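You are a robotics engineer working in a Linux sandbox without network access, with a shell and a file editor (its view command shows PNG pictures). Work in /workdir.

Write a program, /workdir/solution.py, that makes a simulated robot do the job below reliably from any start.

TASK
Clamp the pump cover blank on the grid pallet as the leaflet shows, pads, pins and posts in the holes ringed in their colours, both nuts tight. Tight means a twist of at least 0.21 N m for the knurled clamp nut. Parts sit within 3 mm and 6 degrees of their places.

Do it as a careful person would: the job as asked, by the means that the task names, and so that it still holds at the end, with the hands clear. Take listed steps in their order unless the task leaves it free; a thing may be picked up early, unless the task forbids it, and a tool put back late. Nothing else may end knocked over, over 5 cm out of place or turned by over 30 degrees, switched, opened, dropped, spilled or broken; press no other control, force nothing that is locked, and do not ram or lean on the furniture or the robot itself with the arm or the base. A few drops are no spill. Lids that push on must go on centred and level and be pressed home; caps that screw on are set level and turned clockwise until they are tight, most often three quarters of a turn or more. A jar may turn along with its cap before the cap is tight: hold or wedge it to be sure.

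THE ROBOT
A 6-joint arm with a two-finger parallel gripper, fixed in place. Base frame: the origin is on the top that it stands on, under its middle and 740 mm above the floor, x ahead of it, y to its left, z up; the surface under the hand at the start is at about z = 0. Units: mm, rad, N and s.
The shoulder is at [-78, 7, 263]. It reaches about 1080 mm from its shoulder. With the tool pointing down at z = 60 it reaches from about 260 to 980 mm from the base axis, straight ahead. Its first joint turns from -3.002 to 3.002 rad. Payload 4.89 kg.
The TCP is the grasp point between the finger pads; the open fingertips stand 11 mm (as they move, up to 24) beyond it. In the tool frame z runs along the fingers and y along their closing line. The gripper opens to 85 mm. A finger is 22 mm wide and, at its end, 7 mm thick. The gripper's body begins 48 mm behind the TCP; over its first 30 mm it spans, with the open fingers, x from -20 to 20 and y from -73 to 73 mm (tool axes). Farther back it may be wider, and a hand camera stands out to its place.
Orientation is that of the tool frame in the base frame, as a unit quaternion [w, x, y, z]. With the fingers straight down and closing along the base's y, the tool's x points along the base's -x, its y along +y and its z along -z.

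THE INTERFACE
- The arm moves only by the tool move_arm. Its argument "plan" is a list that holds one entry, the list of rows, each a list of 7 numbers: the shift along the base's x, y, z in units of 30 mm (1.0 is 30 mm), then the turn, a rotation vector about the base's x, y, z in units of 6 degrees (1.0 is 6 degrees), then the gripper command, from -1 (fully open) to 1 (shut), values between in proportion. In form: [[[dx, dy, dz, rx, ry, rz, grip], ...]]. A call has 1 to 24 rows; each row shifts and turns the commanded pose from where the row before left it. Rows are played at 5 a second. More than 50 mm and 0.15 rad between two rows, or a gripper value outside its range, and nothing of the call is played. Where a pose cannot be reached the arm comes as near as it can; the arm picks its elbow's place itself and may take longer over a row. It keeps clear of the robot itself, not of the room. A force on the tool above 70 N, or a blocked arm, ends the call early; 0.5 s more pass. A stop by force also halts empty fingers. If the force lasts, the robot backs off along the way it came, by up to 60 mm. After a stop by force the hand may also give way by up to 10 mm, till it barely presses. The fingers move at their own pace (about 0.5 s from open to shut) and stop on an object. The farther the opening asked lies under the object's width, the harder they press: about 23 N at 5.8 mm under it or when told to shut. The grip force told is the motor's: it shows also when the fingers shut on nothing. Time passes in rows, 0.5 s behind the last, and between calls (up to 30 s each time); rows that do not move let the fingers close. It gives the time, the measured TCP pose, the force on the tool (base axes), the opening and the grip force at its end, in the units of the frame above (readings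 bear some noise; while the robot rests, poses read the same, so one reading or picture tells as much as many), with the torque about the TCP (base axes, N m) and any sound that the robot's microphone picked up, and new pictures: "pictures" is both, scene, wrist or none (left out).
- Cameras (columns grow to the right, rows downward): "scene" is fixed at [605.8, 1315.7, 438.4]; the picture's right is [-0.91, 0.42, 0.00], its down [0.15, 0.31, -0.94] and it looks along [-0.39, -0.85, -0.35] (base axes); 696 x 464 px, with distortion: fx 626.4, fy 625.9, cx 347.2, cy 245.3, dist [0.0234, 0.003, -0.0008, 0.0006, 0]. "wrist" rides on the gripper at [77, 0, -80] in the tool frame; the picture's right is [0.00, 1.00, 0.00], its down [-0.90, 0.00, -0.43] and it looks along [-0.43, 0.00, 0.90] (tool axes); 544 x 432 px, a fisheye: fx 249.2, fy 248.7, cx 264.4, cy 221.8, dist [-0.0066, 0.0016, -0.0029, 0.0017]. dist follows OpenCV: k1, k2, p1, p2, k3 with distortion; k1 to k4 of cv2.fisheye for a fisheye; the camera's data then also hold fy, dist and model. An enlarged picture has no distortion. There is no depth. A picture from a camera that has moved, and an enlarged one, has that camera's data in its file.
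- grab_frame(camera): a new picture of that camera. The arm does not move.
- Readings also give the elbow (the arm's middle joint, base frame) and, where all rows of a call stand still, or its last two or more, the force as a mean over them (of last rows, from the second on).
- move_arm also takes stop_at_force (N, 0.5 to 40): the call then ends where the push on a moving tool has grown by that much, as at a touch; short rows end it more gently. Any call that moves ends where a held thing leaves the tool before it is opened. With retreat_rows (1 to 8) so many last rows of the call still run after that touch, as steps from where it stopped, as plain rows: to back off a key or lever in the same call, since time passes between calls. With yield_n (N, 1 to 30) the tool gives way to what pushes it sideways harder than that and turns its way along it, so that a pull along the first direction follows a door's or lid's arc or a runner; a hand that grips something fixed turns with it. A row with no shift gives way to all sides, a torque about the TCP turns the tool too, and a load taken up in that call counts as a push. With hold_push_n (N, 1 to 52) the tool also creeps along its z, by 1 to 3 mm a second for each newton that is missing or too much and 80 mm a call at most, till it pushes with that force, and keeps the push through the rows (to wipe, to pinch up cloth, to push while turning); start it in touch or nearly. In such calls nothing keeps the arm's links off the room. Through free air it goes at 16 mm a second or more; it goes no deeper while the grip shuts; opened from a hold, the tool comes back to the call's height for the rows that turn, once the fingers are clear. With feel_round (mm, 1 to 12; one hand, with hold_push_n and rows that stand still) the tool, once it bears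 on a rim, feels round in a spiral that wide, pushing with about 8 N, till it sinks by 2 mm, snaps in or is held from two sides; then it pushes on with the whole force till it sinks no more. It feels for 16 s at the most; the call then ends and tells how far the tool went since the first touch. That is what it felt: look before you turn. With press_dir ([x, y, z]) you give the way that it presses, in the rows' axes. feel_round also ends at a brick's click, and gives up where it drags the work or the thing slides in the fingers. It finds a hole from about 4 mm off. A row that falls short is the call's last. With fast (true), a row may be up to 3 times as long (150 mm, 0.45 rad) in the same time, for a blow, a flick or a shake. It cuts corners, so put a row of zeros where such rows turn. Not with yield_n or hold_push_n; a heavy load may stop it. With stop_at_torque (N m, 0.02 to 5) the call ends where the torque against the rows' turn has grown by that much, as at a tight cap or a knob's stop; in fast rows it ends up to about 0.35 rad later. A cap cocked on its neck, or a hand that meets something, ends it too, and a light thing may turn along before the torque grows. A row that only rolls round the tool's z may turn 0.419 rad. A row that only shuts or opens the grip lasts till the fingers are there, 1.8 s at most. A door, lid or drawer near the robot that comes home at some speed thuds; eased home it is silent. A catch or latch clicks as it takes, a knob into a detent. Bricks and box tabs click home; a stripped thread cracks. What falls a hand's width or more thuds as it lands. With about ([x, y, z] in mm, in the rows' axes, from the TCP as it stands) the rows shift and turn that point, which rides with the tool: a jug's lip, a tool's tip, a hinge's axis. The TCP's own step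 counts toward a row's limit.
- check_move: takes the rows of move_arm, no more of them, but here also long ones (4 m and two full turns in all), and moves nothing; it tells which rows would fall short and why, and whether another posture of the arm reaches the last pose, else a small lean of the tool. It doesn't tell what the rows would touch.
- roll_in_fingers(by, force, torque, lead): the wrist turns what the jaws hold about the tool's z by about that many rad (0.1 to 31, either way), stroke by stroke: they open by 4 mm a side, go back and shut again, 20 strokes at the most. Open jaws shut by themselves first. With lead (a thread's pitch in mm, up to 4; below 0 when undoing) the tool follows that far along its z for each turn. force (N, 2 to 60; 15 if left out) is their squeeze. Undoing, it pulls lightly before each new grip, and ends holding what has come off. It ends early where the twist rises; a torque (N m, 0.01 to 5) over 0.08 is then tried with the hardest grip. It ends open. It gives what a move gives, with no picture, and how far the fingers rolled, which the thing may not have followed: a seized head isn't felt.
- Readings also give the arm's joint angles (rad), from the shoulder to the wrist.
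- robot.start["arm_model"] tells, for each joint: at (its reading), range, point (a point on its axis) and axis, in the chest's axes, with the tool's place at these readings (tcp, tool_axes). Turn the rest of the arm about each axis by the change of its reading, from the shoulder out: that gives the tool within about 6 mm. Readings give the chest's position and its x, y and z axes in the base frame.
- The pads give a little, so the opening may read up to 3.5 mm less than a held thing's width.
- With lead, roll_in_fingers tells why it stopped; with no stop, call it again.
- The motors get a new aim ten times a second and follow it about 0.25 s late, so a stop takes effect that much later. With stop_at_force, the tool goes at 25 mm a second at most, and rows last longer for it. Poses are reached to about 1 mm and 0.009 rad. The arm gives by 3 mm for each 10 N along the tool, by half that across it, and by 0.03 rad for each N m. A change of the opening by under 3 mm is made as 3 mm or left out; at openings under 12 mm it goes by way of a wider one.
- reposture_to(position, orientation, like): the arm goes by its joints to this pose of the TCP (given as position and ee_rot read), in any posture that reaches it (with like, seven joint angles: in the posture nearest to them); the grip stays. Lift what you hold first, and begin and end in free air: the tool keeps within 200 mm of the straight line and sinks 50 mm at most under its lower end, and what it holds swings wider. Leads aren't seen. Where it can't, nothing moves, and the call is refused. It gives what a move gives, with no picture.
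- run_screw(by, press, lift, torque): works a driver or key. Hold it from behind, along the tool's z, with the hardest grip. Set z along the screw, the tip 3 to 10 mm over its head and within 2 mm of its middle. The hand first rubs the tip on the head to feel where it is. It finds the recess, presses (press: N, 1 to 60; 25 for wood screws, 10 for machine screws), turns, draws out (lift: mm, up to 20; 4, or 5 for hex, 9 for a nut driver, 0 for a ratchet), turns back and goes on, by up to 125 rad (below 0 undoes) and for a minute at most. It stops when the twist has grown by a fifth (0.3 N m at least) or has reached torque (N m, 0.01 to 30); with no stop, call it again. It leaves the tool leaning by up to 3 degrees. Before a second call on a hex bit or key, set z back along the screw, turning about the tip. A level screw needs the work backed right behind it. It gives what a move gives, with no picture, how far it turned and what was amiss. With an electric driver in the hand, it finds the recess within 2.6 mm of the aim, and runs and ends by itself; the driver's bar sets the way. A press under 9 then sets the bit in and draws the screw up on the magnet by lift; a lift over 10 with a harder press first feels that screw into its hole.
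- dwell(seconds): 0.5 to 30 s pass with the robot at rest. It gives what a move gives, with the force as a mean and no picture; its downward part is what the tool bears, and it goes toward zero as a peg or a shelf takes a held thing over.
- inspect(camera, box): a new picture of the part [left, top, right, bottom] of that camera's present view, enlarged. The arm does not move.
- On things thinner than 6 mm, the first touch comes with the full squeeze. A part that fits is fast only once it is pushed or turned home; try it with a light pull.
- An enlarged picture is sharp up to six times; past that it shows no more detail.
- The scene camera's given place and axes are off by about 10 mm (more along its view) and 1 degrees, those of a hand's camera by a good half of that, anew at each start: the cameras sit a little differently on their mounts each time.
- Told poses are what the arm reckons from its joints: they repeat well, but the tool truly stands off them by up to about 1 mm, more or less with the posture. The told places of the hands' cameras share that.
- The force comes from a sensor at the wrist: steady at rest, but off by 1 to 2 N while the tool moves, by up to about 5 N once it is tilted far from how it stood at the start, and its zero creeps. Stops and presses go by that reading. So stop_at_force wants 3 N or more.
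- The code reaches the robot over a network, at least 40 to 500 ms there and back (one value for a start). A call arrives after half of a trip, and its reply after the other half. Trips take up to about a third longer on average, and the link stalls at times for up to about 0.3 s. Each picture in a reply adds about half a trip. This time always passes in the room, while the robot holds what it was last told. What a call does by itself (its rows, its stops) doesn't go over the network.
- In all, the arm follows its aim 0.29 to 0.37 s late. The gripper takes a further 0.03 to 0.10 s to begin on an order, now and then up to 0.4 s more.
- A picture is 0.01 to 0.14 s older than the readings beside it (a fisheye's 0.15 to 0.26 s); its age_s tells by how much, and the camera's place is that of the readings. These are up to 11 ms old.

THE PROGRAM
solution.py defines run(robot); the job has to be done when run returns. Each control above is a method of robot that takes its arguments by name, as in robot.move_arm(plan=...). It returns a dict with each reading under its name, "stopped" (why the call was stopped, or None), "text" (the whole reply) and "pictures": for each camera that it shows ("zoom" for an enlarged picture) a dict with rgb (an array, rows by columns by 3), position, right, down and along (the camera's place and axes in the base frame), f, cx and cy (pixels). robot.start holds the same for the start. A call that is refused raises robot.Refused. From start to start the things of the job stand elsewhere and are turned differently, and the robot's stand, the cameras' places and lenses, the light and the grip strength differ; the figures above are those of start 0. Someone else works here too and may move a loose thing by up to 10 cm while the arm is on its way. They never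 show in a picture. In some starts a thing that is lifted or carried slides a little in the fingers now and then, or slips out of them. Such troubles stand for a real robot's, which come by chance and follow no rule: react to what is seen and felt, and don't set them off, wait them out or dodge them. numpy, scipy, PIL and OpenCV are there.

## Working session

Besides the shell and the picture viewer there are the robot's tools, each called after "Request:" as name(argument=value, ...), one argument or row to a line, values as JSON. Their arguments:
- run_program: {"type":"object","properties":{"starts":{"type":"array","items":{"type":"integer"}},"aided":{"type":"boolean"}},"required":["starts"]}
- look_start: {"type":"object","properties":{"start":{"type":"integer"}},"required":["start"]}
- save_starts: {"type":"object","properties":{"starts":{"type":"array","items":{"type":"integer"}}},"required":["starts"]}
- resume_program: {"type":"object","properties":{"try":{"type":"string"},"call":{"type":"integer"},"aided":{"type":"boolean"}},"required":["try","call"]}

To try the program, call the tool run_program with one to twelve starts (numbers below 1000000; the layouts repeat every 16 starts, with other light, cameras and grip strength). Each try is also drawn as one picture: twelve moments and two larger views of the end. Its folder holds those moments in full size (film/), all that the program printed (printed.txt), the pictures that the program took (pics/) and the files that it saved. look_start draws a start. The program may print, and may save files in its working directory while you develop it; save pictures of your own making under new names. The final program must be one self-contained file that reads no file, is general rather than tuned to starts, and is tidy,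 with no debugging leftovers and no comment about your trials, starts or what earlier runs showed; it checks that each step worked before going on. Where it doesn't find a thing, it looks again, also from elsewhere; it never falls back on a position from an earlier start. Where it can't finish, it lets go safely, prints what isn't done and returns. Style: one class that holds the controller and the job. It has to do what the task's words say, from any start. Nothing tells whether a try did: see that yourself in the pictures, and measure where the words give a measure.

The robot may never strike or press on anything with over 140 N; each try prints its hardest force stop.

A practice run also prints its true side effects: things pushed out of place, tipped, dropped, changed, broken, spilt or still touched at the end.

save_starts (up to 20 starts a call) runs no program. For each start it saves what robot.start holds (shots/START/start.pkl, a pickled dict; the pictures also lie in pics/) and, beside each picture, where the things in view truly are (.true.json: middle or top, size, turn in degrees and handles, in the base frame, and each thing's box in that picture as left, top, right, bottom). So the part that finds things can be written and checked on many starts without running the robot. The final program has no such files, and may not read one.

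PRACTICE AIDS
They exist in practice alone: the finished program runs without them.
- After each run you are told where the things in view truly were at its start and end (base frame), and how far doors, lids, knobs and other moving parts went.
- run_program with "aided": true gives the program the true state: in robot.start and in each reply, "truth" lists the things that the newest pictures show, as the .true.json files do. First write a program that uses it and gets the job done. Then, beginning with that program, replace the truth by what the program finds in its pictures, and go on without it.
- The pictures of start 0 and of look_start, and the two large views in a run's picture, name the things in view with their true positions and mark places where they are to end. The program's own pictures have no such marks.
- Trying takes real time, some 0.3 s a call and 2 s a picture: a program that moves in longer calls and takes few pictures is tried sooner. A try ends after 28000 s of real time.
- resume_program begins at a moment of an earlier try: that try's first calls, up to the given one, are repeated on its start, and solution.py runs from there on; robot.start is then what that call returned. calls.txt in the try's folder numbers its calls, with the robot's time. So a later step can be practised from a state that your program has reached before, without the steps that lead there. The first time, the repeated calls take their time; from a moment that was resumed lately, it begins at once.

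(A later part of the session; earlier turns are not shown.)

```bash
cd /workdir && ls && wc -l src/*.py && cat src/00_head.py
```

```text
__pycache__
bound.pkl
build.sh
cal.pkl
cal1.py
cal5.pkl
cand.pkl
dev.py
dev_solution.py
devlib.py
drop_solution.py
ed.py
feat.pkl
job.py
kin.py
lay.png
layouts.pkl
m_scene0.png
m_scene1.png
m_wrist0.png
m_wrist1.png
meas.py
pics
prepall.py
probe_an.py
runs
shots
showlog.py
showrun.py
solution.py
src
start0
t.png
t2.png
t3.py
t4.py
t_aside.py
t_cal.py
t_cal2.py
t_cal3.py
t_cal4.py
t_cal5.py
t_cal6.py
t_cand.py
t_dim.py
t_err.py
t_ex.py
t_feat.py
t_feat2.py
t_feat3.py
t_grip.py
t_hold.py
t_nut.py
t_plan.py
t_scan.py
t_slide.py
t_survey.py
tr.sh
tracer.py
vis0.py
   84 src/00_head.py
  161 src/10_geometry.py
  216 src/20_arm.py
  104 src/30_camera.py
  101 src/40_fit.py
  290 src/50_detect.py
  321 src/60_handle.py
  106 src/70_job.py
    3 src/99_tail.py
 1386 total
"""Clamps the pump cover blank on the grid pallet, step by step as the leaflet shows.

All things are found with the hand camera, by fitting their outlines to the edges in its pictures.
Poses are 4 x 4 matrices in the base frame (mm). A part's frame lies in the middle of its foot.
"""
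from itertools import product
from types import SimpleNamespace as Record

import cv2
import numpy as np
from scipy.ndimage import gaussian_filter1d
from scipy.optimize import least_squares
from scipy.spatial.transform import Rotation

UP = np.array([0.0, 0.0, 1.0])

# The arm: its shoulder, its links, and the joint ranges in which it keeps off its own mast.
SHOULDER = np.array([60.0, 0.0, 263.0])
UPPER_ARM, FOREARM, SIDE_STEP, WRIST, HAND = 425.0, 392.0, 134.0, 100.0, 242.3
JOINTS_LOW = np.array([-1.82, -0.60, 0.25, -1.00, 0.35, -2.95])
JOINTS_HIGH = np.array([2.40, 1.80, 2.76, 4.60, 2.80, 2.95])
FULL_OPENING = 85.0
BACK_OFF = 70.0  # how far from a part the hand stops for a last look
FLOOR = 45.0  # what lies on the table is crossed at least this high, known or not
HOVER = 100.0  # how high a part's foot is when it comes over the pallet
DETOUR = 3.0  # the cost of setting a part down to take it afresh

# The pallet's frame has x along its grid of holes and y away from its red stripe.
PITCH, DECK = 35.0, 18.0
RINGS = {"pad": [(-1, 1), (-1, -1), (1, 0)], "pin": [(0, 1), (1, -1)], "post": [(-3, 0), (3, 0)]}
STUDS, STUD_TOP = (-70.0, 70.0), 84.0
PEGS = tuple(RINGS)
ROUND = PEGS + ("washer", "nut")
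THINGS = {"pad": 3, "pin": 2, "blank": 1, "post": 2, "arm": 2, "washer": 2, "nut": 2, "holder": 1}

# The parts in the leaflet's order. width: where the fingers take it; tips: how high over its foot they
# end; seat: the height of its foot when it is home; entry: how far it goes in on the way there;
# slack: how far short of its seat it may seem to be when it is let go.
PARTS = {
    "pad": Record(width=20, tips=15.5, seat=6, entry=12, slack=6.5),
    "pin": Record(width=16, tips=15.5, seat=6, entry=12, slack=6.5),
    "blank": Record(width=40, tips=16, seat=38, entry=16, slack=5),
    "post": Record(width=18, tips=23, seat=6, entry=12, slack=6.5),
    "arm": Record(width=22, tips=3, seat=50, entry=34, slack=4),
    "washer": Record(width=22, tips=2.3, seat=66, entry=18, slack=6),
    "nut": Record(width=30, tips=3, seat=76, entry=8, slack=11),
}
NUT_TORQUE, THREAD_LEAD = 0.3, 1.25

# Colours are complex numbers, log(red / green) + j log(green / blue); a hue is the angle of one.
HUES = {"pad": 1.29, "nut": 1.08, "pin": 0.17, "post": 3.96}
TABLE_COLOUR = 0.12 + 0.12j

# How the pallet is viewed: distance, slant, side, the tool's yaw, and the line of sight in the tool's axes.
PALLET_VIEWS = (
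    (330, 0, 0, -2.4, (-0.1, 0)), (220, 0, 0, -1.6, (-0.6, 0)), (250, 0.4, 3.1, -1.5, (-0.1, 0)),
    (220, 0, 0, -0.8, (-0.1, 0.45)), (330, 0, 0, 0, (-0.1, -0.4)), (250, 0.4, 1.2, 0, (-0.1, 0)),
    (250, 0.4, 0, 0.5, (-0.1, 0)), (200, 0, 0, 0.8, (-0.1, 0)), (330, 0, 0, 0.8, (-0.5, 0)),
    (330, 0, 0, 1.6, (-0.1, 0.4)), (250, 0.4, -1.2, 2, (-0.1, 0)), (220, 0, 0, 2.4, (-0.1, -0.45)),
)

# How far a fit may move a thing that rests on a known surface: mm along x, y, z, then rad about them.
RESTING = (10, 10, 0.3, 0.001, 0.001, 0.2)
FREE = (10, 10, 10, 0.3, 0.3, 0.3)


class PalletJob:
    """The controller and the job."""

    def __init__(self, robot):
        self.robot = robot
        self.shapes = self.make_shapes()
        self.things = [self.thing("stand", np.eye(4))]
        self.pallet = None
        self.held = None
        self.lost = None
        self.refuted = []
        self.mounts = []
        self.camera_fix = np.eye(4)
        self.joint_errors = np.zeros(6)
        self.opening = FULL_OPENING
        self.note(robot.start)
        self.make_view(robot.start["pictures"]["wrist"])
```

```bash
cd /workdir && cat src/10_geometry.py src/20_arm.py src/30_camera.py
```

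```text
    # ------------------------------------------------------------------ geometry

    @staticmethod
    def pose(shift=(0, 0, 0), turn=(0, 0, 0)):
        """The pose with this origin and this rotation vector."""
        pose = np.eye(4)
        pose[:3, :3] = Rotation.from_rotvec(turn).as_matrix()
        pose[:3, 3] = shift
        return pose

    @staticmethod
    def carry(pose, points):
        """Points of a pose's frame in the outer frame; a stack of poses gives a stack of results."""
        if pose.ndim == 2:
            return points @ pose[:3, :3].T + pose[:3, 3]
        return points @ pose[:, :3, :3].transpose(0, 2, 1) + pose[:, None, :3, 3]

    @staticmethod
    def shifted(pose, shift):
        moved = pose.copy()
        moved[..., :3, 3] += shift
        return moved

    @staticmethod
    def turn_between(start, end):
        return Rotation.from_matrix(end[:3, :3] @ start[:3, :3].T).as_rotvec()

    def hand_down(self, place, yaw, lean=0.0):
        """A tool pose that points down, turned by yaw and leaned about its closing line."""
        return self.pose(place, yaw * UP) @ self.pose(turn=(0, np.pi + lean, 0))

    @staticmethod
    def outline(corners, radius, spacing=2.0):
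        """Points and outward normals round a convex polygon (anticlockwise) grown by radius."""
        corners = np.array(corners, float).reshape(-1, 2)
        sides = np.roll(corners, -1, axis=0) - corners
        facing = np.arctan2(-sides[:, 0], sides[:, 1])
        points, angles = [], []
        for corner, side, before, after in zip(corners, sides, np.roll(facing, 1), facing):
            sweep = (after - before) % (2 * np.pi) or 2 * np.pi
            count = max(round(sweep * radius / spacing), 24 * (len(corners) == 1))
            arc = before + sweep * (np.arange(count) + 0.5) / max(count, 1)
            count = round(np.linalg.norm(side) / spacing)
            along = (np.arange(count) + 0.5) / max(count, 1)
            points += [np.tile(corner, (len(arc), 1)), corner + along[:, None] * side]
            angles += [arc, np.full(count, after)]
        angles = np.concatenate(angles)
        normals = np.c_[np.cos(angles), np.sin(angles)]
        return np.vstack(points) + radius * normals, normals

    def prism(self, outline, low, high):
        """A convex solid: its outline and heights, and the planes that bound it."""
        points, normals = outline
        sides = np.unique(np.c_[normals, 0 * points[:, 0], (points * normals).sum(1)].round(4), axis=0)
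        planes = np.vstack([sides, [0, 0, 1, high], [0, 0, -1, -low]])
        corners = np.vstack([np.c_[points, np.full(len(points), z)] for z in (low, high)])
        return Record(points=points, normals=normals, low=low, high=high, planes=planes, corners=corners)

    def cylinder(self, radius, low, high, x=0.0, y=0.0):
        return self.prism(self.outline([x, y], radius), low, high)

    def block(self, xs, ys, zs, radius=0.0, spacing=3.0):
        left, right, near, far = xs[0] + radius, xs[1] - radius, ys[0] + radius, ys[1] - radius
        corners = [(left, near), (right, near), (right, far), (left, far)]
        return self.prism(self.outline(corners, radius, spacing), *zs)

    def make_shapes(self):
        """Every kind of thing as convex solids, with the holes and rings on them as marks."""
        cylinder, block = self.cylinder, self.block

        def shape(solids, marks=(), berth=1.0, **more):
            corners = np.vstack([solid.corners for solid in solids])
            middle = (corners.min(0) + corners.max(0)) / 2
            size = np.linalg.norm(corners - middle, axis=1).max()
            return Record(solids=solids, marks=marks, berth=berth, corners=corners, middle=middle,
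                          size=size, **more)

        def ring(radius, z, x=0.0, y=0.0):
            return cylinder(radius, z, z, x, y)

        deck = [ring(5.15, DECK, i * PITCH, j * PITCH) for i in range(-3, 4) for j in (-1, 0, 1)
                if (abs(i), j) != (2, 0)]
        deck += [ring(9.3, DECK, i * PITCH, j * PITCH) for places in RINGS.values() for i, j in places]
        deck += [block((-115, 115), (-53.6, -47.2), (DECK, DECK))]
        arm = self.outline([(-40, -11), (26, -11), (40, -6), (40, 6), (26, 11), (-40, 11)], 0)
        wedge = self.outline([(-96.5, 0), (96.5, 0), (38.5, 265)], 0, 10)
        return {
            "stand": shape([block((-150, 150), (-213, 128), (60, 100), spacing=50),
                            cylinder(115, 0, 60), cylinder(80, 100, 330, *SHOULDER[:2])], berth=8),
            "leaflet": shape([self.prism(wedge, -210, 210)], berth=12),
            "pallet": shape([block((-124.5, 124.5), (-57.5, 51.5), (0.5, DECK), 5)]
                            + [cylinder(4, DECK, STUD_TOP, x) for x in STUDS], deck, face=DECK),
            "holder": shape([block((-85, 85), (-45, 45), (0, 17), 5)],
                            [ring(5.2, 17, x, y) for x in (-63, -21, 21, 63) for y in (-23, 23)], face=17),
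            "pad": shape([cylinder(4.9, 1, 12.6), cylinder(9.9, 12.6, 31.9)], face=31.9),
            "pin": shape([cylinder(4.8, 1, 12.6), cylinder(7.95, 12.6, 29.9), cylinder(3.95, 29.9, 46.5)],
                         face=29.9),
            "post": shape([cylinder(4.85, 1, 12.5), cylinder(8.95, 12.5, 43.9), cylinder(3.5, 43.9, 50.5)],
                          face=43.9),
            "blank": shape([block((-45, 45), (-48, 48), (0, 11.8), 8), cylinder(19.85, 11.8, 33.9)],
                           [ring(10.8, 33.9), ring(4.2, 11.8, 0, 35), ring(4.2, 11.8, 35, -35)], face=11.8),
            "arm": shape([self.prism(arm, 0, 16)], [ring(4.6, 16, 6), ring(4.1, 16, -29)], face=16),
            "washer": shape([cylinder(10.9, 0, 9.7)], [ring(4.4, 9.7)], face=9.7),
            "nut": shape([cylinder(15, 3, 13.5)], [ring(4.3, 13.5)], face=13.5),
        }

    @staticmethod
    def thing(kind, pose, views=()):
        """A thing in the room. views fix its pose where it does not simply rest; seat is set once it is home."""
        return Record(kind=kind, pose=pose, views=list(views), seat=None)

    def middle(self, thing):
        return self.carry(thing.pose, self.shapes[thing.kind].middle)

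    def distance(self, thing, points):
        """How far the points are from a thing; negative inside it."""
        local = self.carry(np.linalg.inv(thing.pose), points)
        nearest = np.full(points.shape[:-1], np.inf)
        for solid in self.shapes[thing.kind].solids:
            beyond = local @ solid.planes[:, :3].T - solid.planes[:, 3]
            aside, along = beyond[..., :-2].max(-1), beyond[..., -2:].max(-1)
            outside = np.hypot(aside.clip(0), along.clip(0))
            nearest = np.minimum(nearest, outside + np.maximum(aside, along).clip(max=0))
        return nearest

    @staticmethod
    def hidden(solids, points, eye, grown=-0.15):
        """Which points have one of the solids between them and the eye."""
        hidden = np.zeros(len(points), bool)
        for solid in solids:
            gap = solid.planes[:, 3] + grown - points @ solid.planes[:, :3].T
            rate = (eye - points) @ solid.planes[:, :3].T
            leaving = rate > -1e-9
            share = gap / np.where(leaving, rate.clip(1e-9), rate)
            hidden |= np.where(leaving, 0, share).max(1) < np.where(leaving, share, 1).min(1)
        return hidden

    def contour(self, kind, pose, eye):
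        """Points and tangents of the edges that a thing shows to the eye, and which of them are marks."""
        shape = self.shapes[kind]
        eye = self.carry(np.linalg.inv(pose), eye)
        rims, points, tangents = [], [], []
        for solid in shape.solids:
            facing = ((eye[:2] - solid.points) * solid.normals).sum(1)
            front = facing > 0
            for z, face_seen in (solid.low, eye[2] < solid.low), (solid.high, eye[2] > solid.high):
                rims.append((solid.points[front | face_seen], solid.normals[front | face_seen], z))
            for i in np.flatnonzero(front != np.roll(front, 1)):
                if solid.normals[i] @ solid.normals[i - 1] > 0.9:
                    z = np.arange(solid.low + 1, solid.high - 0.5, 2.0)
                    grazed = solid.points[i if abs(facing[i]) < abs(facing[i - 1]) else i - 1]
                    points.append(np.c_[np.tile(grazed, (len(z), 1)), z])
                    tangents.append(np.tile(UP, (len(z), 1)))
        for rim, normals, z in rims + [(mark.points, mark.normals, mark.high) for mark in shape.marks]:
            points.append(np.c_[rim, np.full(len(rim), z)])
            tangents.append(np.c_[-normals[:, 1], normals[:, 0], np.zeros(len(rim))])
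        points, tangents = np.vstack(points), np.vstack(tangents)
        shown = ~self.hidden(shape.solids, points, eye)
        marks = np.arange(len(points))[::-1] < sum(len(mark.points) for mark in shape.marks)
        return self.carry(pose, points[shown]), tangents[shown] @ pose[:3, :3].T, marks[shown]

    # ------------------------------------------------------------------ the arm and its room

    @staticmethod
    def joints(tools):
        """The joint angles for a stack of tool poses; not a number where there are none."""
        x, y, z = (tools[:, :3, i] for i in range(3))
        wrist = tools[:, :3, 3] - HAND * z - SHOULDER
        with np.errstate(invalid="ignore", divide="ignore"):
            pan = np.arctan2(wrist[:, 1], wrist[:, 0]) - np.arcsin(SIDE_STEP / np.hypot(*wrist[:, :2].T))
            ahead = np.c_[np.cos(pan), np.sin(pan), 0 * pan]
            left = np.cross(UP, ahead)
            back = np.cross(left, z)
            back /= np.linalg.norm(back, axis=1, keepdims=True)
            out, up = ((wrist + WRIST * back) * ahead).sum(1), (wrist + WRIST * back)[:, 2]
            elbow = np.arccos((out ** 2 + up ** 2 - UPPER_ARM ** 2 - FOREARM ** 2) / (2 * UPPER_ARM * FOREARM))
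        lift = np.arctan2(out, up) - np.arctan2(FOREARM * np.sin(elbow), UPPER_ARM + FOREARM * np.cos(elbow))
        pitch = lift + elbow + np.arctan2(-back[:, 2], -(back * ahead).sum(1))
        swing = np.arccos((z * left).sum(1).clip(-1, 1))
        return np.c_[pan, lift, elbow, pitch, swing, np.arctan2(-(y * back).sum(1), (x * back).sum(1))]

    @staticmethod
    def posture(joints):
        """The tool poses for a stack of joint angles, with the places of the arm's links."""
        pan, lift, elbow, pitch, swing, roll = joints.T[:, :, None]
        ahead = np.hstack([np.cos(pan), np.sin(pan), 0 * pan])
        left = np.cross(UP, ahead)
        bend = SHOULDER + UPPER_ARM * (np.sin(lift) * ahead + np.cos(lift) * UP)
        forearm = bend + FOREARM * (np.sin(lift + elbow) * ahead + np.cos(lift + elbow) * UP)
        back = -np.cos(pitch - lift - elbow) * ahead - np.sin(pitch - lift - elbow) * UP
        wrist = forearm + SIDE_STEP * left - WRIST * back
        z = np.cos(swing) * left + np.sin(swing) * np.cross(back, left)
        x = np.cos(roll) * back + np.sin(roll) * np.cross(z, back)
        tools = np.tile(np.eye(4), (len(joints), 1, 1))
        tools[:, :3] = np.stack([x, np.cross(z, x), z, wrist + HAND * z], axis=2)
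        links = [wrist, wrist + 0.5 * WRIST * back, wrist + WRIST * back, forearm + 0.5 * SIDE_STEP * left]
        links += [forearm + share * (bend - forearm) for share in (0, 0.2, 0.4)]
        return Record(tools=tools, links=np.stack(links, axis=1), left=left, bend=bend)

    @staticmethod
    def fingertip(opening):
        """How far the fingertips stand beyond the TCP at this opening."""
        return 11 + 57.15 * (np.sqrt(1 - (opening / 114.3 - 0.094) ** 2) - 0.76)

    def hand_balls(self, opening):
        """The hand as balls (x, y, z, radius) in the tool frame."""
        tip, half = self.fingertip(opening), opening / 2
        balls = [(0, 0, z, 42) for z in (-115, -150, -190)]
        balls += [(0, 0, -70, 24), (84, 0, -88, 27), (50, 0, -105, 20), (-42, 0, -86, 22), (-42, 0, -105, 22)]
        for side in -1, 1:
            balls += [(x, side * (half + 3.5), tip - z, 3.7) for x in (-8, -3, 3, 8) for z in (3.2, 9, 15)]
            balls += [(x, side * (half + 7), tip - z, 7.5) for x in (-4, 4) for z in (23, 33)]
            balls += [(x, side * (half + 14), tip - z, 14.5) for x in (-6, 6) for z in (50, 66)]
            balls += [(0, side * (half / 2 + 14), -75, 24)]
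        return np.array(balls)

    def room(self, tools, opening, ignore=(), load=None, floor=0.0):
        """The least gap (mm, up to 30) round the arm at each tool pose; negative where it cannot be.

        load holds points of a carried part in the tool frame.
        """
        joints = self.joints(tools)
        valid = ((joints > JOINTS_LOW) & (joints < JOINTS_HIGH)).all(1)
        room = np.full(len(tools), -100.0)
        if not valid.any():
            return room
        arm, balls = self.posture(joints[valid]), self.hand_balls(opening)
        if load is not None:
            balls = np.vstack([balls, np.c_[load, np.full(len(load), 2.0)]])
        centres = np.concatenate([self.carry(tools[valid], balls[:, :3]), arm.links], axis=1)
        radii = np.r_[balls[:, 3], np.full(arm.links.shape[1], 60.0)]
        heights = centres[..., 2] - radii - floor
        gaps = np.minimum(30.0, np.where(radii < 5, 4 * heights, heights) - 4)
        for thing in self.things:
            if not any(thing is other for other in (self.held, *ignore)):
                shape = self.shapes[thing.kind]
                middle = self.carry(thing.pose, shape.middle)
                near = np.linalg.norm(centres - middle, axis=2) < shape.size + radii + shape.berth + 30
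                gap = self.distance(thing, centres[near]) - radii[np.nonzero(near)[1]] - shape.berth
                gaps[near] = np.minimum(gaps[near], gap)
        for start, end in ((SHOULDER + 0 * arm.left, SHOULDER + 160 * arm.left),
                           (SHOULDER + 138 * arm.left, arm.bend + 138 * arm.left)):
            link, offsets = (end - start)[:, None], centres[:, :len(balls) + 1] - start[:, None]
            share = ((offsets * link).sum(2) / (link ** 2).sum(2)).clip(0, 1)
            gap = np.linalg.norm(offsets - share[..., None] * link, axis=2) - radii[:len(balls) + 1] - 75
            gaps[:, :len(balls) + 1] = np.minimum(gaps[:, :len(balls) + 1], gap)
        room[valid] = gaps.min(1)
        return room

    def room_along(self, starts, shifts, opening, ignore=(), load=None):
        """The least room on straight moves that begin at a stack of tool poses."""
        steps = int(np.linalg.norm(shifts, axis=-1).max() / 15) + 2
        room = np.full(len(starts), 30.0)
        for share in np.linspace(0, 1, steps):
            free = room > -5
            moved = self.shifted(starts, share * shifts)[free]
            room[free] = np.minimum(room[free], self.room(moved, opening, ignore, load))
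        return room

    def load_points(self, kind, grip):
        """A sparse set of points on a part that sits in the hand at the pose grip."""
        corners = self.shapes[kind].corners
        return self.carry(grip, corners[::len(corners) // 40 + 1])

    def effort(self, tools, start=None):
        """How far the joints have to turn to get to each tool pose."""
        start = self.joints((self.tool if start is None else start)[None])
        return np.nan_to_num(abs(self.joints(tools) - start) @ [2, 1, 1, 1, 1, 0.5], nan=20)

    # ------------------------------------------------------------------ moving

    def true_pose(self, reckoned):
        """Where the tool truly is when the arm reckons it at this pose."""
        joints = self.joints(reckoned[None])
        return reckoned if np.isnan(joints).any() else self.posture(joints + self.joint_errors).tools[0]

    def note(self, reading):
        """Takes over a reading of the robot."""
        w, x, y, z = reading["ee_rot"]
        self.reading = reading
        self.measured = self.pose(reading["position"], Rotation.from_quat([x, y, z, w]).as_rotvec())
        self.put_tool(self.true_pose(self.measured))
        return reading

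    def put_tool(self, pose):
        self.tool = pose
        if self.held:
            self.held.pose = pose @ self.held.grip

    def arrived(self, goal):
        """Whether the tool is at the goal. A reading is noisier than a move, so one that agrees is passed over."""
        miss = np.linalg.norm((self.tool - goal)[:3, 3]) + 100 * np.linalg.norm(self.turn_between(self.tool, goal))
        if miss < 2.5:
            self.put_tool(goal)
        return miss < 9

    def row(self, shift=(0, 0, 0), turn=(0, 0, 0)):
        grip = 1 - 2 * self.opening / FULL_OPENING
        return [float(value) for value in (*np.divide(shift, 30), *np.degrees(turn) / 6, grip)]

    def rows(self, poses, step):
        """The rows that lead from where the tool is through the poses, in steps of at most step mm."""
        rows = []
        for start, end in zip([self.tool, *poses], poses):
            shift, turn = end[:3, 3] - start[:3, 3], self.turn_between(start, end)
            count = int(max(np.linalg.norm(shift) / step, np.linalg.norm(turn) / 0.14)) + 1
            rows += [self.row(shift / count, turn / count)] * count
        return rows

    def play(self, rows, **options):
        """Plays rows and tells whether a stop ended them early."""
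        for first in range(0, len(rows), 24):
            if self.note(self.robot.move_arm(plan=[rows[first:first + 24]], **options))["stopped"]:
                return True
        return False

    def move(self, *poses, step=45.0):
        """Goes through the poses in free air and checks that the tool has arrived."""
        if self.play(self.rows(poses, step) + [self.row()]) or not self.arrived(poses[-1]):
            raise RuntimeError(f"a move ended early: {self.reading['stopped'] or 'out of reach'}")

    def touch(self, goal, force):
        """Goes slowly toward a pose and tells whether the tool met something on the way."""
        return self.play(self.rows([goal], 3.0), stop_at_force=force) or not self.arrived(goal)

    def set_opening(self, opening):
        self.opening = float(min(opening, FULL_OPENING))
        self.play([self.row()] * 5)

    def accepted(self, poses):
        """Asks the robot whether it can go through the poses without meeting itself."""
        poses = [poses[i] for i in np.unique(np.linspace(0, len(poses) - 1, 24).round().astype(int))]
        rows = [self.row(end[:3, 3] - start[:3, 3], self.turn_between(start, end))
                for start, end in zip([self.tool, *poses], poses)]
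        return "would fall short" not in self.robot.check_move(plan=[rows])["text"]

    def sweep(self, start, end):
        """The tool poses on the way from start to end with all joints turning evenly."""
        first, last = self.joints(np.array([start, end]))
        if np.isnan(first + last).any():
            return None
        count = int(max(np.linalg.norm(end[:3, 3] - start[:3, 3]) / 25, abs(last - first).max() / 0.1)) + 1
        return self.posture(np.linspace(first, last, count + 1)[1:]).tools

    def route(self, goal, then=()):
        """A free way to the goal, or None: back off, cross over, come in. then is to follow it."""
        load = self.held and self.load_points(self.held.kind, self.held.grip)
        opening = self.reading["width"]
        ends = self.room(np.array([self.tool, goal]), opening, load=load)
        asked = 0
        for lifts in sorted(product((0, 60, 130, 220, 320), repeat=2), key=sum):
            for slant in 0, 1, 2:
                out, over = (self.shifted(end, lift * (UP - slant * (UP + end[:3, 2])))
                             for end, lift in zip((self.tool, goal), lifts))
                legs = [self.sweep(self.tool, out), self.sweep(out, over), self.sweep(over, goal)]
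                if any(leg is None for leg in legs):
                    continue
                first, middle, last = (self.room(leg, opening, load=load, floor=floor).min()
                                       for leg, floor in zip(legs, (0, FLOOR, 0)))
                if first > min(ends[0] - 1, 5) and middle > 10 and last > np.clip(ends[1] - 1, 0, 5):
                    way = list(np.vstack(legs))
                    if self.accepted(way + list(then)):
                        return way
                    asked += 1
                    if asked == 2:
                        return None
        return None

    def travel(self, goals, then=lambda index: ()):
        """Goes to the first of the goals that has a free way to it, and gives its index."""
        for index, goal in enumerate(goals[:24]):
            way = self.route(goal, then(index))
            if way is not None:
                self.move(*way)
                return index
        raise RuntimeError("no free way leads there")

    # ------------------------------------------------------------------ taking pictures

    @staticmethod
    def squared(pose):
        """The nearest pose with truly square axes."""
        u, _, v = np.linalg.svd(pose[:3, :3])
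        return np.vstack([np.c_[u @ v, pose[:3, 3]], [0, 0, 0, 1]])

    def make_view(self, picture):
        """A picture with its camera's data, as log brightness and two log colour ratios.

        The camera's told place is steadier than a reading, so the tool's pose is taken from it.
        """
        told = self.squared(np.array([picture[key] for key in ("right", "down", "along", "position")]).T)
        self.mounts.append(np.linalg.inv(self.measured) @ told)
        self.camera_mount = self.squared(np.mean(self.mounts, axis=0))
        logs = np.log(cv2.GaussianBlur(picture["rgb"].astype(np.float32), (0, 0), 0.8) + 12)
        image = np.dstack([logs.mean(2), logs[..., 0] - logs[..., 1], logs[..., 1] - logs[..., 2]])
        view = Record(image=image, lens=picture, told=told, mount=self.camera_mount, opening=self.reading["width"])
        self.place_view(view)
        self.put_tool(view.tool)
        return view

    def place_view(self, view):
        """Works out where the tool and the camera truly stood for a view."""
        view.tool = self.true_pose(view.told @ np.linalg.inv(view.mount))
        view.camera = view.tool @ view.mount @ self.camera_fix

    def project(self, view, points):
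        """The pixels at which points appear in a view."""
        local = self.carry(np.linalg.inv(view.camera), points)
        lens = view.lens
        if lens.get("model") == "fisheye":
            aside = np.hypot(local[..., :1], local[..., 1:2]).clip(1e-9)
            angle = np.arctan2(aside, local[..., 2:]).clip(max=1.4)
            scale = angle * np.polyval([*lens["dist"][3::-1], 1], angle ** 2) / aside
        else:
            scale = 1 / local[..., 2:].clip(1e-3)
        return local[..., :2] * scale * [lens["f"], lens.get("fy", lens["f"])] + [lens["cx"], lens["cy"]]

    def hand_solids(self, opening):
        tip, half = self.fingertip(opening), opening / 2
        solids = [self.block((-25, 25), (-half - 30, half + 30), (-200, -45), spacing=50)]
        for side in -1, 1:
            solids.append(self.block((-11, 11), sorted((side * half, side * (half + 12))), (-60, tip), spacing=9))
            solids.append(self.block((-20, 20), sorted((side * (half + 2), side * (half + 30))), (-60, tip - 38),
                                     spacing=20))
        return solids

    def visible(self, view, points, ignore=()):
        """Which points lie in the picture with neither the hand nor a known thing in front of them."""
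        pixels, eye = self.project(view, points), view.camera[:3, 3]
        shown = ((pixels > 4) & (pixels < np.array(view.image.shape[1::-1]) - 5)).all(1)
        screens = [(view.tool, self.hand_solids(view.opening))]
        screens += [(thing.pose, self.shapes[thing.kind].solids) for thing in self.things
                    if not any(thing is other for other in ignore)]
        for pose, solids in screens:
            inverse = np.linalg.inv(pose)
            shown[shown] = ~self.hidden(solids, self.carry(inverse, points[shown]), self.carry(inverse, eye))
        return shown

    def wide_view(self):
        return self.make_view(self.robot.grab_frame(camera="wrist")["pictures"]["wrist"])

    def close_view(self, point, radius):
        """An enlarged picture of what lies within radius of a point."""
        lens = self.robot.start["pictures"]["wrist"]
        whole = Record(camera=self.tool @ self.camera_mount @ self.camera_fix, lens=lens)
        size = np.array(lens["rgb"].shape[1::-1])
        half = lens["f"] * np.arctan(radius / np.linalg.norm(point - whole.camera[:3, 3]))
        half = int(np.clip(half, 46, 150))
        left, top = (self.project(whole, point) - half).clip(0, size - 2 * half).astype(int).tolist()
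        box = [left, top, left + 2 * half, top + 2 * half]
        return self.make_view(self.robot.inspect(camera="wrist", box=box)["pictures"]["zoom"])

    def look_at(self, point, distance, radius, slant=0.0, bearing=None, yaw=None, ray=(-0.1, 0, 1)):
        """Brings the camera to that distance from a point and takes a close view of it.

        It looks as nearly as it can at the given slant from straight down, toward the given bearing,
        and with the tool at the given yaw. ray is the line of sight in the tool's axes.
        """
        yaws = np.arange(12) * np.pi / 6
        leans = [(0.0, 0.0)] + list(product((0.2, 0.4, 0.6, 0.8), yaws))
        tools, costs = [], []
        for lean, toward in leans:
            tilt = self.pose(turn=lean * np.array([np.sin(toward), -np.cos(toward), 0]))
            cost = 10 * abs(lean - slant) + (0 if bearing is None else 4 * (1 - np.cos(toward - bearing)))
            for spin in yaws:
                tools.append(tilt @ self.hand_down((0, 0, 0), spin))
                costs.append(cost + (0 if yaw is None else 6 * (1 - np.cos(spin - yaw))))
        tools = np.array(tools)
        sight = self.camera_mount[:3, 3] + distance * np.divide(ray, np.linalg.norm(ray))
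        tools[:, :3, 3] = point - tools[:, :3, :3] @ sight
        eyes = (tools @ self.camera_mount)[:, :3, 3]
        usable = self.room(tools, self.reading["width"]) > 15
        for thing in self.things:
            if thing.kind in ("stand", "leaflet"):
                inverse = np.linalg.inv(thing.pose)
                usable &= ~self.hidden(self.shapes[thing.kind].solids, self.carry(inverse, eyes),
                                       self.carry(inverse, point), grown=0)
        order = np.argsort(costs + 0.5 * self.effort(tools))
        self.travel(tools[order[usable[order]]])
        return self.close_view(point, radius)
```

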